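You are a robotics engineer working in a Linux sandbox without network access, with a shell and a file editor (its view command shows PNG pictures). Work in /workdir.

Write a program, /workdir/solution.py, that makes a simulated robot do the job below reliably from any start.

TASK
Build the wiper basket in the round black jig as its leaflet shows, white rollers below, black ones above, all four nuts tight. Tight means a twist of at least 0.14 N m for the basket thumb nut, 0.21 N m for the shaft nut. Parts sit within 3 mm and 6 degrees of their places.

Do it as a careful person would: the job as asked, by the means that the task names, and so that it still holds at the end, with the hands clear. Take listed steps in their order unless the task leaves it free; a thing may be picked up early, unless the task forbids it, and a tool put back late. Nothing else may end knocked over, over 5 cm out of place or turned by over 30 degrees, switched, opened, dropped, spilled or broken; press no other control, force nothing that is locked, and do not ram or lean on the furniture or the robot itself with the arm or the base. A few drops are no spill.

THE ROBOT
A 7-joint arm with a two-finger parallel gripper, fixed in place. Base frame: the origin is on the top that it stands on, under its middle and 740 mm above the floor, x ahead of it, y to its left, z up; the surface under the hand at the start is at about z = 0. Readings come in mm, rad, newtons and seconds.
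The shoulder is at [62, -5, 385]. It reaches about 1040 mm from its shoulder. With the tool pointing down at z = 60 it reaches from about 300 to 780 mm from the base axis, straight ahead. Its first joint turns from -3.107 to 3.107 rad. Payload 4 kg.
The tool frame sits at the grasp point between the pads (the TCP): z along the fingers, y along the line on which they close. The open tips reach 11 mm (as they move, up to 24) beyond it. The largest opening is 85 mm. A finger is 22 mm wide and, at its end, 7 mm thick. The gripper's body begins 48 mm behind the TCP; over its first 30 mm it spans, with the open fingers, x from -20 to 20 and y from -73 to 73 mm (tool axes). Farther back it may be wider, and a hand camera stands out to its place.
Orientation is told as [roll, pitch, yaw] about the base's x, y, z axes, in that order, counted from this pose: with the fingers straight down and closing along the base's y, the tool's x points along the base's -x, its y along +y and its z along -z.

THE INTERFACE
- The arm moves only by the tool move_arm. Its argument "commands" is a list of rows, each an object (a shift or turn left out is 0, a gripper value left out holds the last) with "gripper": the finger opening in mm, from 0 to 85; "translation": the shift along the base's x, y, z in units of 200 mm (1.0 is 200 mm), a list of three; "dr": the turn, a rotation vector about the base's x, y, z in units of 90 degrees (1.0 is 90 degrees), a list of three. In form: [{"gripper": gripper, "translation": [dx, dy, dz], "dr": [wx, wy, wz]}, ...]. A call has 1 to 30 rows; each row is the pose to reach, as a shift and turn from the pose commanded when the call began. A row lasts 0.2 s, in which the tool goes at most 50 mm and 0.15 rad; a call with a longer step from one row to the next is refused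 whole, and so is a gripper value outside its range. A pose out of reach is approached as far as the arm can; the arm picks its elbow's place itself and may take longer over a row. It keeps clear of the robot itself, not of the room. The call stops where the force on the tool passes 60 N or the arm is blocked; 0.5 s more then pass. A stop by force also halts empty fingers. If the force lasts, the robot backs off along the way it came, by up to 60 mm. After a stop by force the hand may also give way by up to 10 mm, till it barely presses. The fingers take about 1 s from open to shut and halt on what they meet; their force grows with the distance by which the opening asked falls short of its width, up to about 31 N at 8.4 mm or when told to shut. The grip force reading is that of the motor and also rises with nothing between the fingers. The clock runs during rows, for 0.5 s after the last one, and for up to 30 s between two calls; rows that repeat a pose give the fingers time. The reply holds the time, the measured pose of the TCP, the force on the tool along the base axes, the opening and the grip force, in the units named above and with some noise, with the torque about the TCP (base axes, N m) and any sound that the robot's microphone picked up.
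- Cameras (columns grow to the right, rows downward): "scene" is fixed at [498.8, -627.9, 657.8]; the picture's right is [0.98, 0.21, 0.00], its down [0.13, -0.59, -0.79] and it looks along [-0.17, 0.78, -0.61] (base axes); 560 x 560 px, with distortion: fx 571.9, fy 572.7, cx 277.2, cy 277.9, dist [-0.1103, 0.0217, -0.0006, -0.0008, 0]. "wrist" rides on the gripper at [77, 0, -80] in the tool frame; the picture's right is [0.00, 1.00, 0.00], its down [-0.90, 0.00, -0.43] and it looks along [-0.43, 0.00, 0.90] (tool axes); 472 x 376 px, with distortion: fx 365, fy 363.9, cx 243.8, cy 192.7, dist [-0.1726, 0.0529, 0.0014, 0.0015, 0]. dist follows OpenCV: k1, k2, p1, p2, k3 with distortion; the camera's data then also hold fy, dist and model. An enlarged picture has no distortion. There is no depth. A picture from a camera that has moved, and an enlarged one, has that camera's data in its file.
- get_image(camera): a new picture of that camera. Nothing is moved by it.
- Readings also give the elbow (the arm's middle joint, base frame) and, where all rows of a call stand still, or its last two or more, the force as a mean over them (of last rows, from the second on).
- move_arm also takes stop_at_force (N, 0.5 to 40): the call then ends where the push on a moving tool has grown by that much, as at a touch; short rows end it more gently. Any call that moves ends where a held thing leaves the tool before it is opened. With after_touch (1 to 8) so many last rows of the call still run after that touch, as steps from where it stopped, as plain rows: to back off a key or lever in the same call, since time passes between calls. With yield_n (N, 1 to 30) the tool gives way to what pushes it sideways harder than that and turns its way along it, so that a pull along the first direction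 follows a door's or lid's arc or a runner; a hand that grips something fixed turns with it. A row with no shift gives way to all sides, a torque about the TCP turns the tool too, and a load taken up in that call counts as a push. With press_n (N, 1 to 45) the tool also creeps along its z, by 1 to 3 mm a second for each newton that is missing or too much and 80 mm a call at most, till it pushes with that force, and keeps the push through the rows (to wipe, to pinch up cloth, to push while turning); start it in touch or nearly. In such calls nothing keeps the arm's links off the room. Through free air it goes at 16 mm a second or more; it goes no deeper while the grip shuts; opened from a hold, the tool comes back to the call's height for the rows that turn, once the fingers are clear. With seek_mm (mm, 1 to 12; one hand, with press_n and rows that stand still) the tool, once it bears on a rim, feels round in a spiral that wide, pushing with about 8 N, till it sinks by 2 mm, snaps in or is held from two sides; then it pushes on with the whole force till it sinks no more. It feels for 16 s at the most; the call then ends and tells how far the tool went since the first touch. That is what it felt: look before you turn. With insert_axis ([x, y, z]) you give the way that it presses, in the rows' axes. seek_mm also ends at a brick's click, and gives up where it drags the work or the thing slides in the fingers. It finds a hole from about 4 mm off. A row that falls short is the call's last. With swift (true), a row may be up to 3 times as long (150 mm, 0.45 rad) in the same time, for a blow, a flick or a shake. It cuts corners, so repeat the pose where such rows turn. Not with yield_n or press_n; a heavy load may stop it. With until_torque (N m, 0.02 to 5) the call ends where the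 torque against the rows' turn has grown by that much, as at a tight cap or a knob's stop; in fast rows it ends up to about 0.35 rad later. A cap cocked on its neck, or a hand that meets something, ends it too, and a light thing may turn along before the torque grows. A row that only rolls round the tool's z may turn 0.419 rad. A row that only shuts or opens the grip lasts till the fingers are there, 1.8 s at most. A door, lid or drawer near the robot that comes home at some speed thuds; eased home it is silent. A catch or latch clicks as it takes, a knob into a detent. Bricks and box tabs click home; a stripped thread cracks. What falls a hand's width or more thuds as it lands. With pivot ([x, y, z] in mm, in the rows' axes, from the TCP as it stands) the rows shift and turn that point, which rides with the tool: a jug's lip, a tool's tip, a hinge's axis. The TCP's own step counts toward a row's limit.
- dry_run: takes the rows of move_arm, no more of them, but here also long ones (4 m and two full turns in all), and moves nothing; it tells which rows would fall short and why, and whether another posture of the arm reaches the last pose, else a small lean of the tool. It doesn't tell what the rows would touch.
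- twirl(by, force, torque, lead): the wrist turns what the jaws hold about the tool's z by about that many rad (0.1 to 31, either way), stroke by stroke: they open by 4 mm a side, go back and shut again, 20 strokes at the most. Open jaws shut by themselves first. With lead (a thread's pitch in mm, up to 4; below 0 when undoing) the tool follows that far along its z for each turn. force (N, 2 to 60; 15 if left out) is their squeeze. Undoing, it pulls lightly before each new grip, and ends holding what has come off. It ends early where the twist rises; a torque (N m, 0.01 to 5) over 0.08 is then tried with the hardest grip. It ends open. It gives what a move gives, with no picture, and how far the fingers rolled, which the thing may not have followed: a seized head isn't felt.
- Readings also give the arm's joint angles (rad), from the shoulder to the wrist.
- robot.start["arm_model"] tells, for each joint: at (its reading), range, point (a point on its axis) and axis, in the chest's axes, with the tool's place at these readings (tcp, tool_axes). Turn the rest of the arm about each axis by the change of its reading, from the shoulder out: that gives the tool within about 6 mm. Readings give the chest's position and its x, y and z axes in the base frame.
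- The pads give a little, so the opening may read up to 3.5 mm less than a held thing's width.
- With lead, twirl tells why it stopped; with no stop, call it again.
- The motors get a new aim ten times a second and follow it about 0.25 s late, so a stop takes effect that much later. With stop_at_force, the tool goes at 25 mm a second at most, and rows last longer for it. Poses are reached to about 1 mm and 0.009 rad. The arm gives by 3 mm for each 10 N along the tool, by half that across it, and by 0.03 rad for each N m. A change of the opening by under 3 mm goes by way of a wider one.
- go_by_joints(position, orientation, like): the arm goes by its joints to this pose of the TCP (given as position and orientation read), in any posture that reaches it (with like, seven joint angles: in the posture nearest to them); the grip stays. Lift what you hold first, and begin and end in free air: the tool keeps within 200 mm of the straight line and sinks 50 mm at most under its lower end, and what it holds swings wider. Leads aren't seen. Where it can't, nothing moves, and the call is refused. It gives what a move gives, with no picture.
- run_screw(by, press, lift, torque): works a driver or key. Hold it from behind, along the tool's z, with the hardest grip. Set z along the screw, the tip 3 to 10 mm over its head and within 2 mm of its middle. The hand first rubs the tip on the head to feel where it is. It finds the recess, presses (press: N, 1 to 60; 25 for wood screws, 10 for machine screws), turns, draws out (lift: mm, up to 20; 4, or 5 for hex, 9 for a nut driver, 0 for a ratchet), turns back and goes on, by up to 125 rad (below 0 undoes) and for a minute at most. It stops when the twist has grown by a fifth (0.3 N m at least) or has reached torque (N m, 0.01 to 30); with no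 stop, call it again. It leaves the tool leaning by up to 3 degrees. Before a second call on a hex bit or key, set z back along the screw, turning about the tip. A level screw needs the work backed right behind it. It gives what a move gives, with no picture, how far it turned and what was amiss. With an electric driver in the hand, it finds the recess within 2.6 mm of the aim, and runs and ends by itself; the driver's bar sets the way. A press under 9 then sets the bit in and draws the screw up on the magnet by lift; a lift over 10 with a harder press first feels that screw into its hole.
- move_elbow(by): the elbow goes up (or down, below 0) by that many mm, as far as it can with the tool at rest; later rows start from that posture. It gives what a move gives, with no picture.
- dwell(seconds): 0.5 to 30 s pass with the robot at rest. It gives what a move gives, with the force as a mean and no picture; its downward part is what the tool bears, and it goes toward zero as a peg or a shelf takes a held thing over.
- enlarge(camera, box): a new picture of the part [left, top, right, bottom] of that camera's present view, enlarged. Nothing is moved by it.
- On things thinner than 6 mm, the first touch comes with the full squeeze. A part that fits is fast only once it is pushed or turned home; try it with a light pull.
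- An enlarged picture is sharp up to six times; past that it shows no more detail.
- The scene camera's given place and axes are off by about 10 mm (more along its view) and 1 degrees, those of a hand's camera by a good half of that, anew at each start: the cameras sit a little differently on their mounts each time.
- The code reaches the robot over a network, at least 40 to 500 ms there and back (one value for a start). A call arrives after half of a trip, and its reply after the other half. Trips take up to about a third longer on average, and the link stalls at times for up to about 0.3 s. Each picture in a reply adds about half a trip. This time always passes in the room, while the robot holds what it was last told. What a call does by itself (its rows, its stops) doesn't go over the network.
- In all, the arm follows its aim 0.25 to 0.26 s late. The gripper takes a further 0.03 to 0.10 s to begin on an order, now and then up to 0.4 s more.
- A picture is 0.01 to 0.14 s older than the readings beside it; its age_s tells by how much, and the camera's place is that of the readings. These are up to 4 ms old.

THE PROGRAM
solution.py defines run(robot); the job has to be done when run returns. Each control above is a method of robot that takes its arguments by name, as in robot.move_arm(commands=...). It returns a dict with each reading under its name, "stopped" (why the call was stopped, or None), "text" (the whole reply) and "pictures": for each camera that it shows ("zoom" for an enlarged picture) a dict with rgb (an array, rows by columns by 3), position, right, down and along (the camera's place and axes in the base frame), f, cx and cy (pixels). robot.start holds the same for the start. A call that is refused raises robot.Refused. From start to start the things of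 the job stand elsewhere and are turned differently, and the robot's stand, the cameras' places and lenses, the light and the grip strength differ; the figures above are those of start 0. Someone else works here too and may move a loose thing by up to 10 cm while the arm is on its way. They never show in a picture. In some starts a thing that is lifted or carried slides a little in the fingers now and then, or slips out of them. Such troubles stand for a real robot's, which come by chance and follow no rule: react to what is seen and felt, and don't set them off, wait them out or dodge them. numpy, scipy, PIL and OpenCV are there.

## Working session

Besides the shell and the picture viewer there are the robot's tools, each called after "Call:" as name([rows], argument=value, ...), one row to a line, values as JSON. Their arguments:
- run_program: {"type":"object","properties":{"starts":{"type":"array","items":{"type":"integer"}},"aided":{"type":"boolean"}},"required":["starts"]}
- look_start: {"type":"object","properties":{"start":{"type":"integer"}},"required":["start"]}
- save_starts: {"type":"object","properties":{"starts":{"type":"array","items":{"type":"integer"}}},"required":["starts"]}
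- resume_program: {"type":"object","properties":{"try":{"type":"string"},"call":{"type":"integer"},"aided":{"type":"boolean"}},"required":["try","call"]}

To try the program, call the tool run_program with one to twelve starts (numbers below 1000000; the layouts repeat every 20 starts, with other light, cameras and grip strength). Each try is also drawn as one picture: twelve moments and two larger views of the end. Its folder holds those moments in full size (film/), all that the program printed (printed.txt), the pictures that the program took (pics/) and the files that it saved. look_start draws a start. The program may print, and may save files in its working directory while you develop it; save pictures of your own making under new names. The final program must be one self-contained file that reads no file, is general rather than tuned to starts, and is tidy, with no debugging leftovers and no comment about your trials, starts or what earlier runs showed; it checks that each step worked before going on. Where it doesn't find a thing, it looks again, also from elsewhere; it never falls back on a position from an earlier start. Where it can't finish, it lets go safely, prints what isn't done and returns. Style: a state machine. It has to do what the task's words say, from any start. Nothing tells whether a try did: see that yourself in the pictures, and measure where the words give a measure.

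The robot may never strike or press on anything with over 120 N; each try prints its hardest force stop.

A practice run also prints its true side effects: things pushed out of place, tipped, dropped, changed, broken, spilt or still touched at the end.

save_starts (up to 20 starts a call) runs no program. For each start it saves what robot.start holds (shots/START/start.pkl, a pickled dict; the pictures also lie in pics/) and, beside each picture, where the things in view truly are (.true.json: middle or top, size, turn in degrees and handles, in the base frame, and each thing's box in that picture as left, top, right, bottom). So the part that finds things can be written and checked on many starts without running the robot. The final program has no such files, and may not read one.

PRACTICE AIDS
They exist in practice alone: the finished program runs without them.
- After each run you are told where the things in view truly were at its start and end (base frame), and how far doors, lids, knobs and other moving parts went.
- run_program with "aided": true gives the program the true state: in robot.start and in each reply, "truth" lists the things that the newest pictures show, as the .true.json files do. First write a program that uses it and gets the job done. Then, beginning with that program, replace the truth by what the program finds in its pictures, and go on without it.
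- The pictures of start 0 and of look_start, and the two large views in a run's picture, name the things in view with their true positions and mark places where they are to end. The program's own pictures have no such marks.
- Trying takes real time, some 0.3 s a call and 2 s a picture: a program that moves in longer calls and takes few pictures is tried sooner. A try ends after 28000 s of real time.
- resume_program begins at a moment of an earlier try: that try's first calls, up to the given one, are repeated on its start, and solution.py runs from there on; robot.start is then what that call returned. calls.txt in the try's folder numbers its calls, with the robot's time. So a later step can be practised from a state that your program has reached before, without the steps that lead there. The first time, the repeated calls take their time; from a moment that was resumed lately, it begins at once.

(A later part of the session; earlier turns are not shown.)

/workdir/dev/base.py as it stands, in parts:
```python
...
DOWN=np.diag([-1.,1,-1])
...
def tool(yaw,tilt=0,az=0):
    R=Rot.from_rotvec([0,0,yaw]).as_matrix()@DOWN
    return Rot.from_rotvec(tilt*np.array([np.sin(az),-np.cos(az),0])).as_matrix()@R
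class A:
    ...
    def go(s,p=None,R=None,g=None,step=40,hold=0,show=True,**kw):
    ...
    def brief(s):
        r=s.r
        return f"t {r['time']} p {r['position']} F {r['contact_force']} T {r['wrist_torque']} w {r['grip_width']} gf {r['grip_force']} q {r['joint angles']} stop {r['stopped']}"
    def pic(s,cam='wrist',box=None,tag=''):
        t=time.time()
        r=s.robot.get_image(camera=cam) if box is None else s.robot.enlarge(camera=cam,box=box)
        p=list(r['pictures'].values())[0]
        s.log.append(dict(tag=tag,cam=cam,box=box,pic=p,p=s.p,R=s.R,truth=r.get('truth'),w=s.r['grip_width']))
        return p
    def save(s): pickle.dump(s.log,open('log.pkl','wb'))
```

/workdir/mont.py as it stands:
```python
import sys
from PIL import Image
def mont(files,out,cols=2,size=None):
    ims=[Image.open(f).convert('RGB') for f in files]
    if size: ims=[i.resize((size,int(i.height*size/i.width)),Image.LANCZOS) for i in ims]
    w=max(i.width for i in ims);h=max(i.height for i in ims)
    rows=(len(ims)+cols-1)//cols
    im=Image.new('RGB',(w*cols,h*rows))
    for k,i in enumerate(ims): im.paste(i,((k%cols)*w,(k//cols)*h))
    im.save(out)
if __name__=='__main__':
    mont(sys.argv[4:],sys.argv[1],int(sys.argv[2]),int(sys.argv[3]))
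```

```bash
cd /workdir; head -c 7000 runs/003_start19/printed.txt; ls runs/003_start19 runs/003_start19/pics | head -40; ls runs/003_start19/pics | wc -l
```

```text
dict_keys(['stopped', 'text', 'time', 'position', 'orientation', 'contact_force', 'wrist_torque', 'grip_width', 'grip_force', 'joint angles', 'elbow', 'chest position', 'chest axes', 'truth', 'pictures', 'arm_model'])
go [490. 165. 300.] n 6 real 1.4 t 2.0 p [489.4, 166.0, 300.8] F [0.4, -0.6, -1.1] T [0.04, -0.01, 0.0] w 85.1 gf 0.0 q [1.03, 0.634, 1.077, 1.646, -0.585, 1.222, -2.965] stop None rerr [0.002 0.002 0.   ]
dict_keys(['stopped', 'text', 'time', 'position', 'orientation', 'contact_force', 'wrist_torque', 'grip_width', 'grip_force', 'joint angles', 'elbow', "joints allow a turn about the tool's z of", 'chest position', 'chest axes', 'truth', 'pictures']) time: 2.0
position: [489.4, 166.0, 300.8]
orientation: [-0.002, -0.002, 0.0]
contact_force: [0.4, -0.6, -1.1]
wrist_torque: [0.04, -0.01, 0.0]
grip_width: 85.1
grip_force: 0.0
joint angles: [1.03, 0.634, 1.077, 1.646, -0.585, 1.222, -2.965]
elbow: [198.3, 213.7, 722.0]
joints allow a turn about the tool's z of: [0.524, -6.283]
chest position: [0.3, 0.0, 384.7]
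chest axes: [[1.0, 0.0001, 0.0], [-0.0001, 1.0, 0.0], [0.0, 0.0, 1.0]] dict_keys([])
dict_keys(['stopped', 'text', 'taken', 'truth', 'pictures']) taken 1.2673454284667969
dict_keys(['stopped', 'text', 'time', 'position', 'orientation', 'contact_force', 'mean force', 'wrist_torque', 'grip_width', 'grip_force', 'joint angles', 'elbow', 'chest position', 'chest axes', 'truth', 'pictures']) time: 3.8
position: [489.4, 165.6, 300.9]
orientation: [0.0, 0.0, 0.002]
contact_force: [0.0, 0.0, -0.2]
mean force: [-0.03, 0.1, -0.07]
wrist_torque: [-0.01, 0.03, 0.0]
grip_width: 85.1
grip_force: 0.1
joint angles: [1.026, 0.632, 1.075, 1.648, -0.586, 1.222, -2.964]
elbow: [199.6, 210.4, 721.3]
chest position: [0.3, 0.0, 384.7]
chest axes: [[1.0, 0.0, 0.0], [0.0, 1.0, 0.0], [0.0, 0.0, 1.0]]
{'stopped': None, 'text': 'would fall short: row 1 (row 1: joint 7 at its end (1 is at the shoulder); short by 162.0 mm and 0.0 rad; no clear posture reaches the last pose from here)', 'would fall short': 'row 1 (row 1: joint 7 at its end (1 is at the shoulder); short by 162.0 mm and 0.0 rad; no clear posture reaches the last pose from here)', 'truth': [{'name': 'rod cage', 'centre': [774.0, 254.0, 77.0], 'size': [101.0, 90.0, 155.0], 'yaw': -128.0, 'tilt': 0, 'foot_top_z': [0.0, 155.0]}, {'name': 'steel spider', 'centre': [520.0, 356.0, 9.0], 'size': [101.0, 90.0, 17.0], 'yaw': -146.0, 'tilt': 0, 'foot_top_z': [0.0, 17.0]}, {'name': 'steel spider', 'centre': [685.0, 150.0, 9.0], 'size': [101.0, 90.0, 17.0], 'yaw': -126.0, 'tilt': 0, 'foot_top_z': [0.0, 17.0]}, {'name': 'white wiper roller', 'centre': [346.0, 16.0, 25.0], 'size': [24.0, 24.0, 50.0], 'yaw': -90.0, 'tilt': 0, 'foot_top_z': [0.0, 50.0]}, {'name': 'white wiper roller', 'centre': [380.0, 51.0, 25.0], 'size': [24.0, 24.0, 50.0], 'yaw': 138.0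, 'tilt': 0, 'foot_top_z': [0.0, 50.0]}, {'name': 'white wiper roller', 'centre': [463.0, -60.0, 33.0], 'size': [24.0, 24.0, 50.0], 'yaw': 27.0, 'tilt': 0, 'foot_top_z': [8.0, 58.0]}, {'name': 'black wiper roller', 'centre': [258.0, -128.0, 25.0], 'size': [24.0, 24.0, 50.0], 'yaw': 75.0, 'tilt': 0, 'foot_top_z': [0.0, 50.0]}, {'name': 'black wiper roller', 'centre': [559.0, 244.0, 25.0], 'size': [24.0, 24.0, 50.0], 'yaw': -52.0, 'tilt': 0, 'foot_top_z': [0.0, 50.0]}, {'name': 'black wiper roller', 'centre': [333.0, -148.0, 25.0], 'size': [24.0, 24.0, 50.0], 'yaw': 148.0, 'tilt': 0, 'foot_top_z': [0.0, 50.0]}, {'name': 'spacer tube', 'centre': [437.0, -137.0, 19.0], 'size': [22.0, 22.0, 39.0], 'yaw': 40.0, 'tilt': 0, 'foot_top_z': [0.0, 39.0]}, {'name': 'spreader dish', 'centre': [550.0, 45.0, 7.0], 'size': [58.0, 58.0, 14.0], 'yaw': -65.0, 'tilt': 0, 'foot_top_z': [0.0, 14.0]}, {'name': 'basket thumb nut', 'centre': [589.0, 299.0, 8.0], 'size': [24.0, 24.0, 16.0], 'yaw': -46.0, 'tilt': 0, 'foot_top_z': [0.0, 16.0]}, {'name': 'basket thumb nut', 'centre': [440.0, 275.0, 8.0], 'size': [24.0, 24.0, 16.0], 'yaw': 123.0, 'tilt': 0, 'foot_top_z': [0.0, 16.0]}, {'name': 'basket thumb nut', 'centre': [219.0, 109.0, 8.0], 'size': [24.0, 24.0, 16.0], 'yaw': -139.0, 'tilt': 0, 'foot_top_z': [0.0, 16.0]}, {'name': 'shaft nut', 'centre': [395.0, 216.0, 13.0], 'size': [28.0, 28.0, 26.0], 'yaw': -130.0, 'tilt': 0, 'foot_top_z': [0.0, 27.0]}, {'name': 'roller peg stand', 'centre': [400.0, -67.0, 11.0], 'size': [136.0, 88.0, 22.0], 'yaw': -135.0, 'tilt': 0, 'foot_top_z': [0.0, 22.0]}], 'pictures': {}}
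{'stopped': None, 'text': 'would fall short: row 1 (row 1: joint 4 at its end (1 is at the shoulder); short by 105.0 mm and 0.0 rad; no clear posture reaches the last pose from here; it does with the tool turned by [-0.192, 0.192, 0.0] rad about the base axes)', 'would fall short': 'row 1 (row 1: joint 4 at its end (1 is at the shoulder); short by 105.0 mm and 0.0 rad; no clear posture reaches the last pose from here; it does with the tool turned by [-0.192, 0.192, 0.0] rad about the base axes)', 'truth': [{'name': 'rod cage', 'centre': [774.0, 254.0, 77.0], 'size': [101.0, 90.0, 155.0], 'yaw': -128.0, 'tilt': 0, 'foot_top_z': [0.0, 155.0]}, {'name': 'steel spider', 'centre': [520.0, 356.0, 9.0], 'size': [101.0, 90.0, 17.0], 'yaw': -146.0, 'tilt': 0, 'foot_top_z': [0.0, 17.0]}, {'name': 'steel spider', 'centre': [685.0, 150.0, 9.0], 'size': [101.0, 90.0, 17.0], 'yaw': -126.0, 'tilt': 0, 'foot_top_z': [0.0, 17.0]}, {'name': 'white wiper roller', 'centre': [346.0, 16.0, 25.0], 'size': [24.0, 24.0, 50.0], 'yaw': -90.0, 'tilt': 0, 'foot_top_z': [0.0, 50.0]}, {'name': 'white wiper roller', 'centre': [380.0, 51.0, 25.0], 'size': [24.0, 24.0, 50.0], 'yaw': 138.0, 'tilt': 0, 'foot_top_z': [0.0, 50.0]}, {'name': 'white wiper roller', 'centre': [463.0, -60.0, 33.0], 'size': [24.0, 24.0, 50.0], 'yaw': 27.0, 'tilt': 0, 'foot_top_z': [8.0, 58.0]}, {'name': 'black wiper roller', 'centre': [258.0, -128.0, 25.0], 'size': [24.0, 24.0, 50.0], 'yaw': 75.0, 'tilt': 0, 'foot_top_z': [0.0, 50.0]}, {'name': 'black wiper roller', 'centre': [559.0, 244.0, 25.0], 'size': [24.0, 24.0, 50.0], 'yaw': -52.0, 'tilt': 0, 'foot_top_z': [0.0, 50.0]}, {'name': 'black wiper roller', 'centre': [333.0, -148.0, 25.0], 'size': [24.0, 24.0, 50.0], 'yaw': 148.0, 'tilt': 0, 'foot_top_z': [0.0, 50.0]}, {'name': 'spacer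 tube', 'centre': [437.0, -137.0, 19.0], 'size': [22.0, 22.0, 39.0], 'yaw': 40.0, 'tilt': 0, 'foot_top_z': [0.0, 39.0]}, {'name': 'spreader dish', 'centre': [550.0, 45.0, 7.0], 'size': [58.0, 58.0, 14.0], 'yaw': -65.0, 'tilt': 0, 'foot_top_z': [0.0, 14.0]}, {'name': 'basket thumb nut', 'centre': [589.0, 299.0, 8.0], 'size': [24.0, 24.0, 16.0], 'yaw': -46.0, 'tilt': 0, 'foot_top_z': [0.0, 16.0]}, {'name': 'basket thumb nut', 'centre': [440.0, 275.0, 8.0], 'size': [24.0, 24.0, 16.0], 'yaw': 123.0, 'tilt': 0, 'foot_top_z': [0.0, 16.0]}, {'name': 'basket thumb nut', 'centre': [219.0, 109.0, 8.0], 'size': [24.0, 24.0, 16.0], 'yaw': -139.0, 'tilt': 0, 'foot_top_z': [0.0, 16.0]}, {'name': 'shaft nut', 'centre': [395.0, 216.0, 13.0], 'size'runs/003_start19:
calls.txt
film
film.png
log.pkl
pics
printed.txt
solution.py

runs/003_start19/pics:
000_scene.json
000_scene.png
000_wrist.json
000_wrist.png
002_wrist.json
002_wrist.png
010_wrist.json
010_wrist.png
011_zoom.json
011_zoom.png
014_wrist.json
014_wrist.png
015_zoom.json
015_zoom.png
019_wrist.json
019_wrist.png
020_zoom.json
020_zoom.png
023_wrist.json
023_wrist.png
024_zoom.json
024_zoom.png
028_wrist.json
028_wrist.png
029_zoom.json
029_zoom.png
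032_wrist.json
032_wrist.png
033_zoom.json
033_zoom.png
50
```

```bash
cd /workdir; grep '^go' runs/003_start19/printed.txt | cut -c1-230 | head -16; f=(runs/003_start19/pics/*wrist.png); python3 mont.py pics/a.png 3 0 ${f[@]:1:3} ${f[@]:10:6}; f=(runs/003_start19/pics/*zoom.png); python3 mont.py pics/b.png 3 0 ${f[@]:0:3}; cat runs/003_start19/pics/011_zoom.json;  cat runs/003_start19/pics/010_wrist.json
```

```text
go [490. 165. 300.] n 6 real 1.4 t 2.0 p [489.4, 166.0, 300.8] F [0.4, -0.6, -1.1] T [0.04, -0.01, 0.0] w 85.1 gf 0.0 q [1.03, 0.634, 1.077, 1.646, -0.585, 1.222, -2.965] stop None rerr [0.002 0.002 0.   ]
go [490. 165. 120.] n 5 real 1.2 t 6.0 p [490.4, 162.1, 120.1] F [0.3, -0.7, 0.8] T [-0.01, -0.01, -0.01] w 85.1 gf 0.0 q [0.876, 0.897, 0.829, 1.829, -0.887, 0.838, -2.731] stop None rerr [ 0.    -0.002  0.   ]
go [490. 165. 120.] n 1 real 1.3 t 6.8 p [490.3, 165.7, 119.8] F [0.3, 0.1, -0.3] T [0.04, 0.03, 0.02] w 85.1 gf 0.0 q [0.883, 0.897, 0.829, 1.827, -0.888, 0.838, -2.738] stop None rerr [0. 0. 0.]
go [490. 165. 120.] n 8 real 1.5 t 9.8 p [490.3, 166.3, 119.1] F [-0.5, -0.2, -0.4] T [-0.02, -0.02, -0.01] w 85.1 gf 0.0 q [1.11, 1.585, 1.773, 1.834, -1.532, 1.77, -3.06] stop None rerr [-0.0014  0.0015 -0.356 ]
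go [490. 165. 120.] n 3 real 0.7 t 10.7 p [490.4, 166.2, 119.2] F [0.2, -0.8, 0.4] T [0.01, -0.01, -0.03] w 85.1 gf 0.1 q [1.11, 1.583, 1.772, 1.834, -1.532, 1.77, -3.058] stop None rerr [-2.80e-03  1.00e-04 -3.56e-01]
go [490. 165. 120.] n 10 real 1.0 t 12.0 p [490.4, 166.1, 119.2] F [1.0, 1.2, 0.1] T [-0.03, -0.01, -0.06] w 85.1 gf 0.0 q [1.11, 1.583, 1.772, 1.834, -1.532, 1.77, -3.058] stop None rerr [-0.0026  0.0016 -1.356 ]
go [490. 165. 120.] n 10 real 0.6 t 12.8 p [490.4, 166.1, 119.2] F [0.2, -0.7, 1.0] T [0.0, -0.04, 0.01] w 85.1 gf 0.1 q [1.11, 1.583, 1.773, 1.834, -1.532, 1.77, -3.058] stop None rerr [-0.0026  0.0016 -1.356 ]
go [490. 165. 120.] n 3 real 0.7 t 14.1 p [490.4, 166.1, 119.2] F [1.2, 1.0, 0.1] T [-0.01, 0.0, 0.01] w 85.1 gf 0.0 q [1.11, 1.583, 1.773, 1.834, -1.532, 1.77, -3.058] stop None rerr [-2.80e-03  1.00e-04 -3.56e-01]
go [490. 165. 120.] n 3 real 0.5 t 15.0 p [490.4, 166.1, 119.2] F [-0.8, 0.6, 0.4] T [0.02, 0.0, -0.03] w 85.1 gf 0.1 q [1.11, 1.583, 1.773, 1.834, -1.532, 1.77, -3.058] stop None rerr [-2.80e-03  1.00e-04 -3.56e-01]
go [490. 165. 120.] n 5 real 1.0 t 17.2 p [490.0, 164.5, 120.5] F [0.4, -0.9, 0.2] T [-0.02, 0.01, -0.01] w 85.1 gf 0.0 q [1.115, 1.522, 1.707, 1.836, -1.487, 1.689, -2.414] stop None rerr [-0.002  0.     0.   ]
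go [490. 165. 120.] n 1 real 1.1 t 18.1 p [490.2, 165.8, 120.0] F [-0.1, -0.3, 0.2] T [0.01, 0.02, -0.02] w 85.1 gf 0.0 q [1.117, 1.522, 1.705, 1.834, -1.489, 1.689, -2.419] stop None rerr [0.    0.    0.002]
go [490. 165. 120.] n 8 real 1.8 t 20.7 p [490.4, 164.8, 119.4] F [0.2, 0.2, 0.0] T [0.0, 0.0, -0.02] w 85.1 gf 0.1 q [1.115, 1.511, 1.693, 1.836, -1.484, 1.676, -1.412] stop None rerr [-0.005  -0.0004 -0.    ]
go [490. 165. 120.] n 1 real 0.8 t 21.7 p [489.7, 164.7, 119.9] F [-0.8, -0.7, 0.1] T [0.06, 0.02, 0.0] w 85.1 gf 0.0 q [1.126, 1.515, 1.698, 1.841, -1.48, 1.67, -1.421] stop None rerr [0.0074 0.0059 0.003 ]
go [490. 165. 120.] n 8 real 1.7 t 24.5 p [490.2, 165.8, 120.3] F [-0.3, -0.4, -0.3] T [0.02, -0.01, 0.0] w 85.1 gf 0.1 q [1.119, 1.496, 1.677, 1.829, -1.466, 1.656, -0.414] stop None rerr [ 0.0021 -0.0045 -0.009 ]
go [490. 165. 120.] n 1 real 1.2 t 25.3 p [489.9, 164.4, 119.3] F [0.0, 0.0, 0.1] T [0.0, -0.01, -0.03] w 85.1 gf 0.2 q [1.117, 1.497, 1.676, 1.833, -1.468, 1.655, -0.419] stop None rerr [ 0.0017 -0.0036  0.001 ]
go [490. 165. 120.] n 8 real 1.6 t 28.1 p [490.4, 165.4, 120.1] F [0.5, 0.0, -0.1] T [0.02, 0.01, 0.03] w 85.1 gf 0.1 q [1.115, 1.466, 1.644, 1.836, -1.456, 1.62, 0.576] stop None rerr [-0.0074 -0.0019  0.009 ]
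{"position": [413.6, 166.3, 200.1], "right": [-0.0025, 1.0, -0.0002], "down": [0.9021, 0.0022, 0.4314], "along": [0.4314, 0.0008, -0.9021], "f": 462.9, "cx": 241.8, "cy": 192.4, "age_s": 0.049}{"position": [413.4, 166.5, 199.6], "right": [-0.0027, 1.0, -0.0004], "down": [0.9023, 0.0026, 0.431], "along": [0.431, 0.0007, -0.9023], "f": 365.0, "cx": 243.8, "cy": 192.7, "fy": 363.9, "dist": [-0.1726, 0.0529, 0.0014, 0.0015, 0], "model": "radial", "age_s": 0.037}
```

View /workdir/pics/a.png

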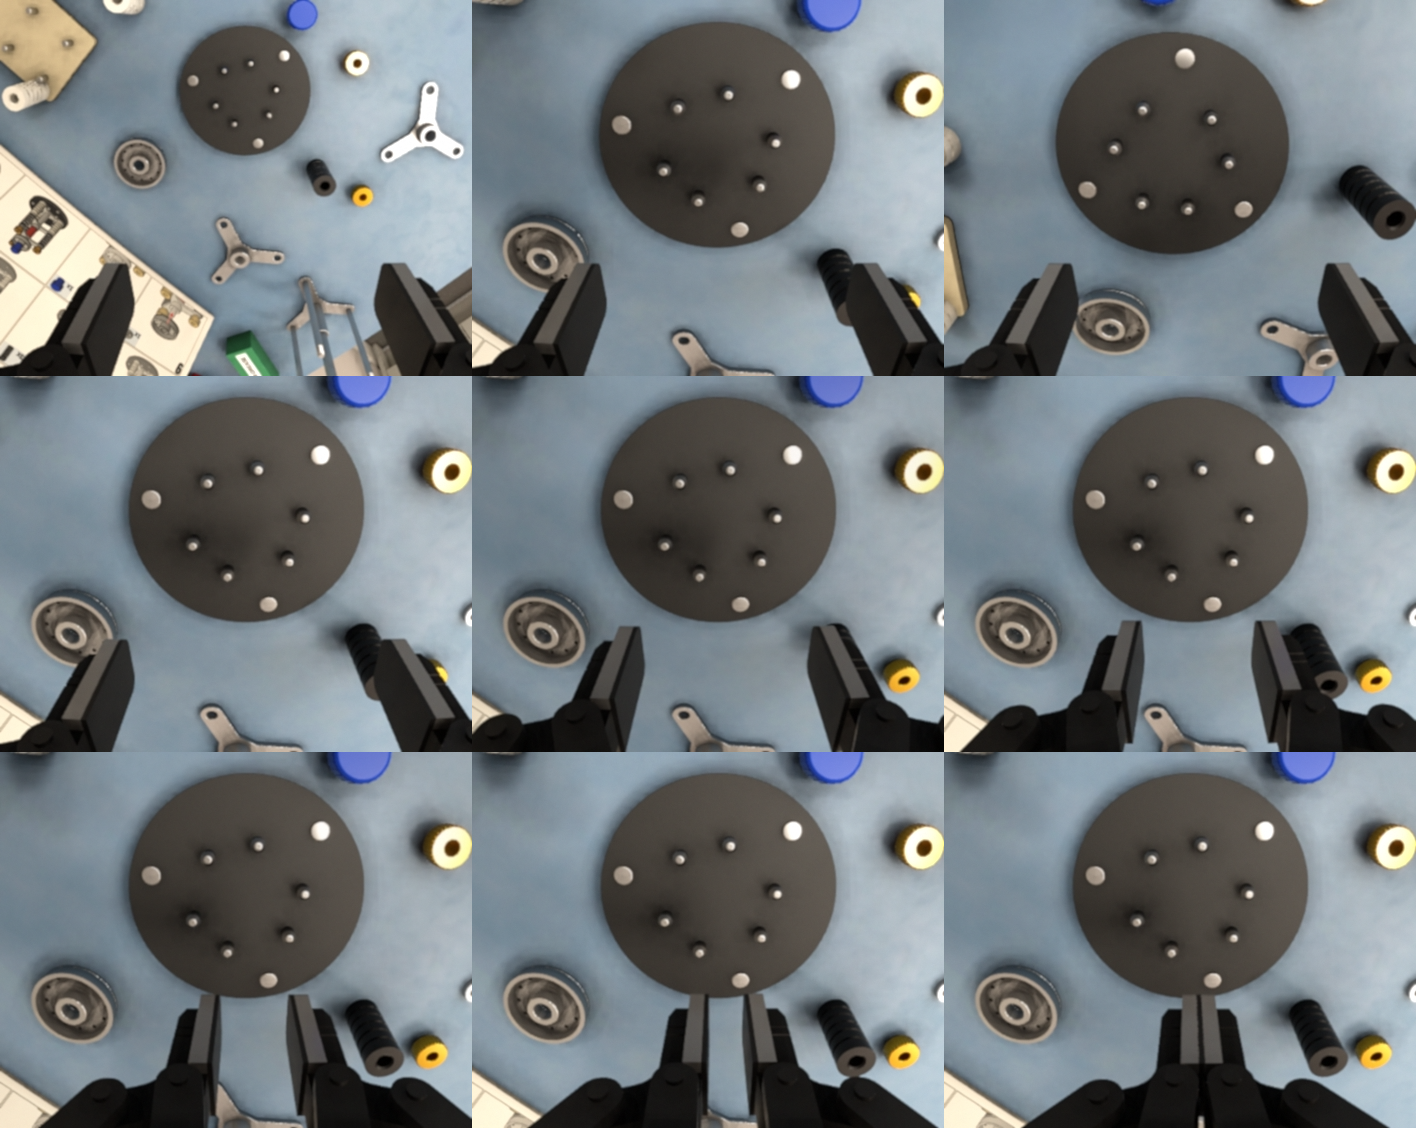

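View /workdir/pics/b.png

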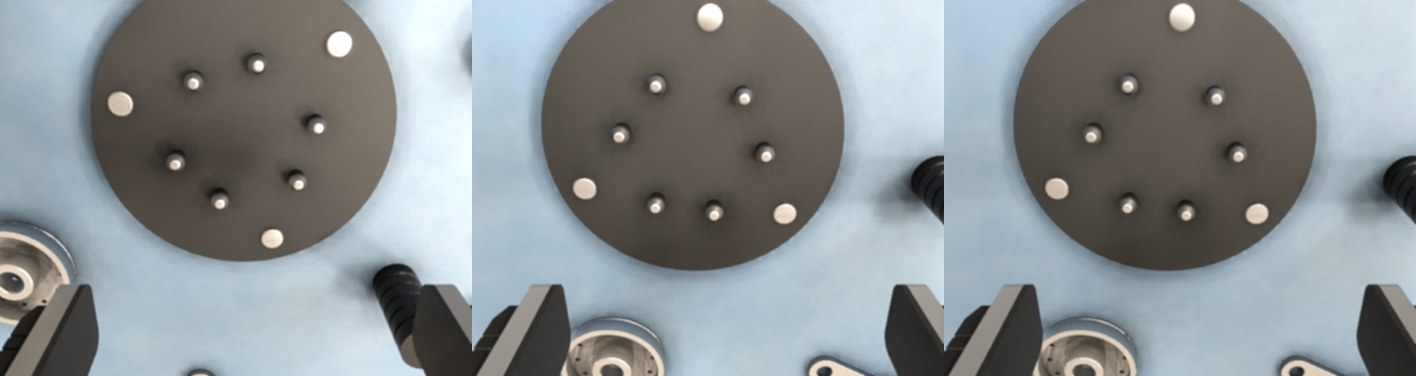

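```bash
cd /workdir; cat >> dev/base.py <<'E'
class Kin:
    def __init__(s,start):
        m=start['arm_model']; s.at=np.array(m['at']); c=np.array(start['chest position'])
        s.pt=np.array(m['point'])+c; s.ax=np.array(m['axis']); s.ax/=np.linalg.norm(s.ax,axis=1)[:,None]
        s.tcp=np.array(m['tcp'])+c; s.R0=np.array(m['tool_axes']).T; s.rng=np.array(m['range'])
    def fk(s,q):
        R=np.eye(3); t=np.zeros(3); P=[];Ax=[]
        for i in range(7):
            P.append(R@s.pt[i]+t); Ax.append(R@s.ax[i])
            Ri=Rot.from_rotvec(s.ax[i]*(q[i]-s.at[i])).as_matrix()
            t=t+R@(s.pt[i]-Ri@s.pt[i]); R=R@Ri
        return R@s.tcp+t,R@s.R0,np.array(P),np.array(Ax)
    def ik(s,p,R,q0,fix=(2,)):
        q=np.array(q0,float); free=[i for i in range(7) if i not in fix]
        for _ in range(100):
            pp,RR,P,Ax=s.fk(q)
            e=np.r_[(p-pp)/300,Rot.from_matrix(R@RR.T).as_rotvec()]
            if np.linalg.norm(e)<1e-4: break
            J=np.vstack([np.cross(Ax,pp-P).T/300,Ax.T])[:,free]
            d=J.T@np.linalg.solve(J@J.T+1e-3*np.eye(6),e); d*=min(1,0.4/np.abs(d).max()); q[free]+=d
        return q,np.linalg.norm(e)
def euler(R): return list(Rot.from_matrix(R@DOWN.T).as_euler('xyz'))
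E
python3 - <<'E'
exec(open('dev/base.py').read())
np.set_printoptions(precision=3,suppress=True)
for s in [0,1,19]:
    st=pickle.load(open(f'shots/{s}/start.pkl','rb')); k=Kin(st)
    p,R,P,Ax=k.fk(np.zeros(7)); print(p,R,P,Ax,sep='\n')
for yaw in [0,1,2,3]:
    print(k.ik(np.array([490,165,120.]),tool(yaw),[0.3,.6,0,1.6,0,1,yaw-3]))
print(k.ik(np.array([490,165,120.]),tool(3.5,.5,0.36),[0.3,.6,0,1.6,0,1,0]),tool(3.5,.5,0.36))
E
cat dev/base.py > solution.py; cat >> solution.py <<'E'
def run(robot):
    a=A(robot); k=Kin(robot.start)
    np.set_printoptions(precision=3,suppress=True)
    p=np.array([490,165,330.]); R=tool(3.5)
    q,e=k.ik(p,R,[0.3,.6,0,1.6,0,1,0])
    t=time.time()
    a.r=robot.go_by_joints(position=list(p),orientation=euler(R),like=list(q)); print(q,a.brief(),time.time()-t,a.r['text'])
    a.pic('scene')
    def settle(n=3):
        for i in range(n):
            a.r=robot.dwell(seconds=0.5); print('    ',a.r['position'],a.r['orientation'])
    settle()
    a.go([490,165,120],tool(3.5)); settle()
    a.go([490,165,120],tool(3.5)); settle()
    for d in [.5,.5,-.5,-.5,.2,.2,-1,2]:
        p0=a.p; a.go(a.p+[d,d,0],show=False); p1=a.p; a.r=robot.dwell(seconds=1); print('small',d,p1-p0,a.p-p0)
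    a.go([400,265,220],tool(3.5),hold=3); settle(2)
    a.go([490,165,220],tool(3.5),hold=3); settle(2)
    for yaw in [3.5,2.5,1.5,3.5,4.5,5.5]:
        a.go([490,165,120],tool(yaw),hold=3); settle(1)
        a.pic(tag='jig'); 
    a.go([490,165,120],tool(3.5),hold=3)
    for az in [0.36,1.9,3.5,5]:
        R=tool(3.5,.45,az)
        a.go(np.array([490,165,10])-110*R[:,2],R,hold=3); settle(1)
        a.pic(tag='jig')
    for d in [(60,0,0),(-40,60,0),(-40,-60,0),(0,0,100),(0,0,-50)]:
        a.go(np.array([490,165,120])+d,tool(3.5),hold=3); settle(1)
        a.pic(tag='jig')
    a.save()
E
```

```text
[  59.911    1.156 1429.434]
[[-1. -0. -0.]
 [ 0. -1.  0.]
 [-0.  0.  1.]]
[[  59.9     -0.1    256.5  ]
 [  59.875   -5.431  384.8  ]
 [  59.855  -11.862  595.19 ]
 [  59.91    -5.469  805.629]
 [  59.972    0.95  1014.028]
 [  59.962    1.127 1119.934]
 [  59.931    1.255 1287.334]]
[[ 0.  0.  1.]
 [ 0.  1.  0.]
 [ 0.  0. -1.]
 [ 0.  1. -0.]
 [ 0. -0. -1.]
 [ 0.  1. -0.]
 [ 0. -0. -1.]]
[  60.235    1.32  1429.413]
[[-1. -0. -0.]
 [ 0. -1. -0.]
 [-0. -0.  1.]]
[[  60.1      0.     256.4  ]
 [  60.1     -5.401  384.7  ]
 [  60.1    -11.727  595.077]
 [  60.097   -5.335  805.551]
 [  60.185    1.042 1013.934]
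 [  60.144    1.178 1119.913]
 [  60.196    1.353 1287.413]]
[[ 0.  0.  1.]
 [ 0.  1.  0.]
 [ 0.  0. -1.]
 [-0.  1.  0.]
 [-0.  0. -1.]
 [ 0.  1.  0.]
 [ 0.  0. -1.]]
[  60.256    1.418 1429.445]
[[-1.  0. -0.]
 [-0. -1.  0.]
 [-0.  0.  1.]]
[[  60.3      0.     256.4  ]
 [  60.291   -5.323  384.7  ]
 [  60.236  -11.754  595.139]
 [  60.246   -5.337  805.546]
 [  60.299    1.012 1013.943]
 [  60.281    1.206 1119.945]
 [  60.301    1.4   1287.445]]
[[ 0.  0.  1.]
 [ 0.  1.  0.]
 [ 0. -0. -1.]
 [-0.  1. -0.]
 [ 0. -0. -1.]
 [-0.  1. -0.]
 [ 0. -0. -1.]]
(array([ 0.364,  0.752,  0.   ,  1.807,  0.   ,  0.583, -3.505]), np.float64(1.9210707881207635e-05))
(array([ 0.364,  0.752,  0.   ,  1.807,  0.   ,  0.583, -2.505]), np.float64(1.9228554480770095e-05))
(array([ 0.364,  0.752,  0.   ,  1.807,  0.   ,  0.582, -1.505]), np.float64(1.9234552506814465e-05))
(array([ 0.364,  0.752,  0.   ,  1.807,  0.   ,  0.582, -0.505]), np.float64(1.9223182261022147e-05))
(array([ 0.365,  0.71 ,  0.   ,  2.311, -0.007, -0.38 ,  0.   ]), np.float64(3.6545105064871766e-06)) [[ 0.822  0.351  0.449]
 [ 0.308 -0.936  0.169]
 [ 0.479 -0.001 -0.878]]
```

Call:
run_program(starts=[19])

```text
start 19: the program ran to its end; ended at 113 s after 81 calls; force stops 0; side effects: none; picture: runs/004_start19/film.png
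truly, at the start (base frame, mm): rod cage middle [774.0, 254.0, 77.0], turned -128.0 degrees; steel spider middle [520.0, 356.0, 9.0], turned -146.0 degrees; steel spider middle [685.0, 150.0, 9.0], turned -126.0 degrees; white wiper roller middle [346.0, 16.0, 25.0], turned -90.0 degrees; white wiper roller middle [380.0, 51.0, 25.0], turned 138.0 degrees; white wiper roller middle [463.0, -60.0, 33.0], turned 27.0 degrees; black wiper roller middle [258.0, -128.0, 25.0], turned 75.0 degrees; black wiper roller middle [559.0, 244.0, 25.0], turned -52.0 degrees; black wiper roller middle [333.0, -148.0, 25.0], turned 148.0 degrees; spacer tube middle [437.0, -137.0, 19.0], turned 40.0 degrees; spreader dish middle [550.0, 45.0, 7.0], turned -65.0 degrees; basket thumb nut middle [589.0, 299.0, 8.0], turned -46.0 degrees; basket thumb nut middle [440.0, 275.0, 8.0], turned 123.0 degrees; basket thumb nut middle [219.0, 109.0, 8.0], turned -139.0 degrees; shaft nut middle [395.0, 216.0, 13.0], turned -130.0 degrees; wiper basket leaflet middle [698.0, -95.0, 133.0], turned -136.0 degrees
truly, at the end (base frame, mm): rod cage middle [774.0, 254.0, 77.0], turned -128.0 degrees; steel spider middle [520.0, 356.0, 9.0], turned -146.0 degrees; steel spider middle [685.0, 150.0, 9.0], turned -126.0 degrees; white wiper roller middle [346.0, 16.0, 25.0], turned -90.0 degrees; white wiper roller middle [380.0, 51.0, 25.0], turned 138.0 degrees; white wiper roller middle [463.0, -60.0, 33.0], turned 27.0 degrees; black wiper roller middle [258.0, -128.0, 25.0], turned 75.0 degrees; black wiper roller middle [559.0, 244.0, 25.0], turned -52.0 degrees; spacer tube middle [437.0, -137.0, 19.0], turned 40.0 degrees; spreader dish middle [550.0, 45.0, 7.0], turned -65.0 degrees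; basket thumb nut middle [589.0, 299.0, 8.0], turned -46.0 degrees; basket thumb nut middle [440.0, 275.0, 8.0], turned 123.0 degrees; basket thumb nut middle [219.0, 109.0, 8.0], turned -139.0 degrees; shaft nut middle [395.0, 216.0, 13.0], turned -130.0 degrees; roller peg stand middle [400.0, -67.0, 11.0], turned -135.0 degrees; wiper basket leaflet middle [698.0, -95.0, 133.0], turned -136.0 degrees
0.1, -0.5, 0.6] T [-0.03, 0.01, 0.01] w 85.1 gf 0.0 q [0.365, 0.749, 0.007, 1.817, -0.014, 0.567, 0.009] stop None rerr [-0.004  0.006  0.001]
go [445.2 148.1 109. ] n 4 real 1.9 t 84.2 p [444.6, 149.1, 108.7] F [0.6, -1.4, 0.5] T [0.0, -0.01, 0.01] w 85.1 gf 0.0 q [0.368, 0.714, -0.002, 2.414, -0.012, -0.431, 0.0] stop None rerr [ 0.001 -0.007  0.002]
     [444.8, 149.2, 108.8] [-0.002, 0.443, -2.786]
go [505.5 119.7 109. ] n 5 real 1.9 t 88.0 p [505.9, 118.3, 108.8] F [0.4, -1.0, 0.9] T [0.01, -0.02, -0.02] w 85.1 gf 0.0 q [-0.38, 0.979, -0.588, 1.7, 0.077, 0.696, 0.29] stop None rerr [-0.004  0.008 -0.   ]
     [505.9, 118.3, 109.0] [-0.451, 0.022, -2.786]
go [534.8 181.8 109. ] n 5 real 1.3 t 91.6 p [535.5, 182.4, 107.9] F [-0.2, 0.7, -0.2] T [-0.01, -0.01, -0.01] w 85.1 gf 0.1 q [0.257, 1.162, -0.264, 1.009, 0.218, 1.45, -0.14] stop None rerr [ 0.002 -0.001 -0.   ]
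     [535.6, 182.4, 108.0] [0.002, -0.452, -2.784]
go [476.4 210.9 109. ] n 5 real 1.6 t 95.2 p [476.1, 211.2, 109.8] F [-0.7, -0.3, 0.6] T [-0.03, 0.01, -0.04] w 85.1 gf 0.1 q [0.724, 0.902, -0.014, 1.632, 0.548, 0.895, -0.784] stop None rerr [ 0.005  0.001 -0.001]
     [476.2, 211.1, 109.7] [0.454, -0.033, -2.791]
go [550. 165. 120.] n 4 real 1.3 t 98.6 p [550.8, 164.1, 119.6] F [-1.1, -1.1, -0.2] T [0.04, 0.01, 0.01] w 85.1 gf 0.0 q [0.127, 0.867, -0.316, 1.583, 0.346, 0.747, -0.237] stop None rerr [-0.006 -0.004  0.001]
     [550.8, 164.1, 119.7] [-0.007, 0.0, -2.784]
go [450. 225. 120.] n 3 real 1.1 t 101.8 p [451.6, 226.1, 121.0] F [-0.1, -0.5, 0.6] T [0.03, 0.02, -0.01] w 85.1 gf 0.2 q [0.347, 0.764, -0.267, 1.827, 0.339, 0.595, -0.471] stop None rerr [0.004 0.001 0.005]
     [451.6, 226.0, 120.9] [0.004, 0.0, -2.788]
go [450. 105. 120.] n 4 real 1.6 t 105.2 p [448.9, 104.6, 119.2] F [-0.3, -0.9, 0.3] T [0.01, -0.01, -0.01] w 85.1 gf 0.1 q [0.07, 0.705, -0.271, 2.004, 0.386, 0.478, -0.26] stop None rerr [-0.001  0.003 -0.003]
     [448.9, 104.7, 119.1] [0.0, 0.003, -2.78]
go [490. 165. 220.] n 4 real 1.3 t 108.6 p [487.6, 166.0, 220.5] F [-0.1, 1.1, 1.6] T [0.03, 0.02, -0.03] w 85.1 gf 0.0 q [0.112, 0.607, -0.389, 1.723, 0.288, 0.873, -0.265] stop None rerr [ 0.004 -0.004 -0.001]
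     [487.6, 165.9, 220.5] [0.002, -0.005, -2.782]
go [490. 165.  70.] n 4 real 1.5 t 112.0 p [490.4, 165.8, 69.3] F [0.3, -0.2, 0.4] T [-0.03, 0.0, -0.05] w 85.1 gf 0.1 q [0.204, 0.881, -0.244, 1.806, 0.4, 0.497, -0.354] stop None rerr [-0.003  0.001 -0.003]
     [490.5, 165.9, 69.4] [-0.002, 0.002, -2.78]
```

```bash
cd /workdir; cat runs/004_start19/printed.txt | cut -c1-220
```

```text
[ 0.364  0.425  0.     1.567  0.     1.149 -0.005] t 8.2 p [490.3, 164.8, 330.1] F [0.8, -0.1, 0.0] T [0.01, 0.0, 0.01] w 85.1 gf 0.1 q [0.367, 0.428, 0.005, 1.564, -0.002, 1.154, -0.003] stop None 3.943140983581543 time
position: [490.3, 164.8, 330.1]
orientation: [0.0, -0.002, -2.782]
contact_force: [0.8, -0.1, 0.0]
wrist_torque: [0.01, 0.0, 0.01]
grip_width: 85.1
grip_force: 0.1
joint angles: [0.367, 0.428, 0.005, 1.564, -0.002, 1.154, -0.003]
elbow: [222.3, 58.1, 765.5]
chest position: [0.3, 0.0, 384.7]
chest axes: [[1.0, 0.0, 0.0], [0.0, 1.0, 0.0], [0.0, 0.0, 1.0]]
     [490.3, 164.8, 330.0] [0.0, -0.002, -2.784]
     [490.3, 164.8, 330.0] [0.0, -0.002, -2.784]
     [490.3, 164.8, 330.0] [0.0, -0.002, -2.784]
go [490. 165. 120.] n 6 real 1.5 t 14.6 p [489.8, 165.4, 122.0] F [0.2, 0.5, -0.2] T [0.0, -0.02, 0.0] w 85.1 gf 0.1 q [0.361, 0.747, -0.002, 1.808, 0.0, 0.583, -0.007] stop None rerr [-0.003  0.002 -0.   ]
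     [489.6, 165.4, 121.8] [-0.002, 0.002, -2.783]
     [489.6, 165.4, 121.8] [-0.002, 0.002, -2.783]
     [489.6, 165.4, 121.8] [-0.002, 0.002, -2.783]
go [490. 165. 120.] n 1 real 0.7 t 18.9 p [489.6, 164.6, 119.4] F [-0.2, 1.0, 1.2] T [0.0, -0.03, -0.01] w 85.1 gf 0.2 q [0.36, 0.752, -0.003, 1.81, 0.002, 0.578, -0.005] stop None rerr [-0.003  0.001 -0.   ]
     [489.8, 164.8, 119.5] [-0.002, 0.002, -2.783]
     [489.7, 164.8, 119.5] [-0.002, 0.002, -2.783]
     [489.7, 164.8, 119.5] [-0.002, 0.002, -2.783]
small 0.5 [ 0.   0.8 -0.2] [ 0.2  0.8 -0.1]
small 0.5 [0. 0. 0.] [0. 0. 0.]
small -0.5 [ 0.  -0.1 -1.1] [ 0.1  0.  -1. ]
small -0.5 [-0.4 -1.2 -0.3] [-0.4 -1.1 -0.3]
small 0.2 [0.1 0.  0. ] [0.1 0.  0. ]
small 0.2 [0. 0. 0.] [0. 0. 0.]
small -1 [-1.4 -0.7  0.1] [-1.4 -0.7  0.1]
small 2 [2.6 2.1 0.1] [2.5 2.  0. ]
go [400. 265. 220.] n 5 real 1.3 t 45.4 p [400.0, 264.0, 220.8] F [0.1, 0.1, 0.1] T [0.02, -0.01, 0.02] w 85.1 gf 0.1 q [0.67, 0.513, 0.016, 1.836, -0.005, 0.792, -0.293] stop None rerr [ 0.004  0.001 -0.001]
     [400.0, 263.9, 220.7] [0.004, 0.0, -2.782]
     [400.0, 263.9, 220.7] [0.004, 0.0, -2.782]
go [490. 165. 220.] n 4 real 1.4 t 49.7 p [490.5, 164.9, 218.8] F [-0.8, 0.6, 0.1] T [0.01, 0.02, -0.01] w 85.1 gf 0.1 q [0.375, 0.572, 0.017, 1.731, -0.01, 0.84, 0.005] stop None rerr [ 0.003 -0.001 -0.001]
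     [490.5, 165.0, 218.8] [0.002, -0.002, -2.782]
     [490.5, 165.0, 218.8] [0.002, -0.002, -2.782]
go [490. 165. 120.] n 3 real 1.5 t 53.9 p [489.7, 164.6, 120.3] F [-0.4, 0.6, -1.0] T [0.03, 0.0, -0.03] w 85.1 gf 0.0 q [0.372, 0.752, 0.012, 1.806, -0.012, 0.586, 0.007] stop None rerr [ 0.003 -0.001 -0.001]
     [489.8, 164.7, 120.4] [0.002, -0.002, -2.782]
go [490. 165. 120.] n 8 real 1.8 t 58.0 p [491.1, 166.7, 120.5] F [0.2, 0.3, 0.3] T [-0.01, -0.02, 0.03] w 85.1 gf 0.1 q [0.545, 0.761, 0.272, 1.813, -0.333, 0.607, -0.719] stop None rerr [-0.003  0.004  0.006]
     [491.1, 166.7, 120.5] [-0.005, 0.001, 2.494]
go [490. 165. 120.] n 8 real 1.9 t 62.2 p [489.1, 164.4, 119.3] F [0.3, -0.1, 0.6] T [0.0, 0.0, -0.01] w 85.1 gf 0.0 q [0.71, 0.803, 0.531, 1.826, -0.611, 0.681, -1.459] stop None rerr [ 0.002  0.002 -0.008]
     [489.1, 164.5, 119.4] [-0.002, 0.002, 1.508]
go [490. 165. 120.] n 15 real 3.2 t 67.8 p [491.0, 165.3, 120.3] F [-0.2, 0.6, -0.5] T [0.01, -0.02, 0.01] w 85.1 gf 0.1 q [0.372, 0.754, 0.007, 1.799, -0.002, 0.59, -0.014] stop None rerr [ 0.005 -0.     0.006]
     [491.0, 165.2, 120.3] [0.005, -0.002, -2.791]
go [490. 165. 120.] n 8 real 2.3 t 72.0 p [489.5, 165.4, 119.9] F [0.5, 0.1, 0.7] T [0.02, 0.0, -0.01] w 85.1 gf 0.1 q [0.192, 0.775, -0.262, 1.803, 0.326, 0.604, 0.709] stop None rerr [ 0.001  0.004 -0.003]
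     [489.5, 165.4, 119.9] [0.004, 0.0, -1.78]
go [490. 165. 120.] n 8 real 2.1 t 76.3 p [489.4, 165.5, 120.3] F [0.4, -0.7, -0.5] T [-0.02, 0.02, 0.01] w 85.1 gf 0.1 q [0.045, 0.827, -0.501, 1.789, 0.6, 0.686, 1.47] stop None rerr [ 0.006 -0.001 -0.001]
     [489.4, 165.5, 120.4] [-0.005, -0.004, -0.782]
go [490. 165. 120.] n 15 real 2.7 t 81.9 p [489.7, 164.2, 119.6] F [0.1, -0.5, 0.6] T [-0.03, 0.01, 0.01] w 85.1 gf 0.0 q [0.365, 0.749, 0.007, 1.817, -0.014, 0.567, 0.009] stop None rerr [-0.004  0.006  0.001]
go [445.2 148.1 109. ] n 4 real 1.9 t 84.2 p [444.6, 149.1, 108.7] F [0.6, -1.4, 0.5] T [0.0, -0.01, 0.01] w 85.1 gf 0.0 q [0.368, 0.714, -0.002, 2.414, -0.012, -0.431, 0.0] stop None rerr [ 0.001 -0.007  0.002]
     [444.8, 149.2, 108.8] [-0.002, 0.443, -2.786]
go [505.5 119.7 109. ] n 5 real 1.9 t 88.0 p [505.9, 118.3, 108.8] F [0.4, -1.0, 0.9] T [0.01, -0.02, -0.02] w 85.1 gf 0.0 q [-0.38, 0.979, -0.588, 1.7, 0.077, 0.696, 0.29] stop None rerr [-0.004  0.008 -0.   ]
     [505.9, 118.3, 109.0] [-0.451, 0.022, -2.786]
go [534.8 181.8 109. ] n 5 real 1.3 t 91.6 p [535.5, 182.4, 107.9] F [-0.2, 0.7, -0.2] T [-0.01, -0.01, -0.01] w 85.1 gf 0.1 q [0.257, 1.162, -0.264, 1.009, 0.218, 1.45, -0.14] stop None rerr [ 0.002 -0.001 -0.   ]
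     [535.6, 182.4, 108.0] [0.002, -0.452, -2.784]
go [476.4 210.9 109. ] n 5 real 1.6 t 95.2 p [476.1, 211.2, 109.8] F [-0.7, -0.3, 0.6] T [-0.03, 0.01, -0.04] w 85.1 gf 0.1 q [0.724, 0.902, -0.014, 1.632, 0.548, 0.895, -0.784] stop None rerr [ 0.005  0.001 -0.001]
     [476.2, 211.1, 109.7] [0.454, -0.033, -2.791]
go [550. 165. 120.] n 4 real 1.3 t 98.6 p [550.8, 164.1, 119.6] F [-1.1, -1.1, -0.2] T [0.04, 0.01, 0.01] w 85.1 gf 0.0 q [0.127, 0.867, -0.316, 1.583, 0.346, 0.747, -0.237] stop None rerr [-0.006 -0.004  0.001]
     [550.8, 164.1, 119.7] [-0.007, 0.0, -2.784]
go [450. 225. 120.] n 3 real 1.1 t 101.8 p [451.6, 226.1, 121.0] F [-0.1, -0.5, 0.6] T [0.03, 0.02, -0.01] w 85.1 gf 0.2 q [0.347, 0.764, -0.267, 1.827, 0.339, 0.595, -0.471] stop None rerr [0.004 0.001 0.005]
     [451.6, 226.0, 120.9] [0.004, 0.0, -2.788]
go [450. 105. 120.] n 4 real 1.6 t 105.2 p [448.9, 104.6, 119.2] F [-0.3, -0.9, 0.3] T [0.01, -0.01, -0.01] w 85.1 gf 0.1 q [0.07, 0.705, -0.271, 2.004, 0.386, 0.478, -0.26] stop None rerr [-0.001  0.003 -0.003]
     [448.9, 104.7, 119.1] [0.0, 0.003, -2.78]
go [490. 165. 220.] n 4 real 1.3 t 108.6 p [487.6, 166.0, 220.5] F [-0.1, 1.1, 1.6] T [0.03, 0.02, -0.03] w 85.1 gf 0.0 q [0.112, 0.607, -0.389, 1.723, 0.288, 0.873, -0.265] stop None rerr [ 0.004 -0.004 -0.001]
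     [487.6, 165.9, 220.5] [0.002, -0.005, -2.782]
go [490. 165.  70.] n 4 real 1.5 t 112.0 p [490.4, 165.8, 69.3] F [0.3, -0.2, 0.4] T [-0.03, 0.0, -0.05] w 85.1 gf 0.1 q [0.204, 0.881, -0.244, 1.806, 0.4, 0.497, -0.354] stop None rerr [-0.003  0.001 -0.003]
     [490.5, 165.9, 69.4] [-0.002, 0.002, -2.78]
```

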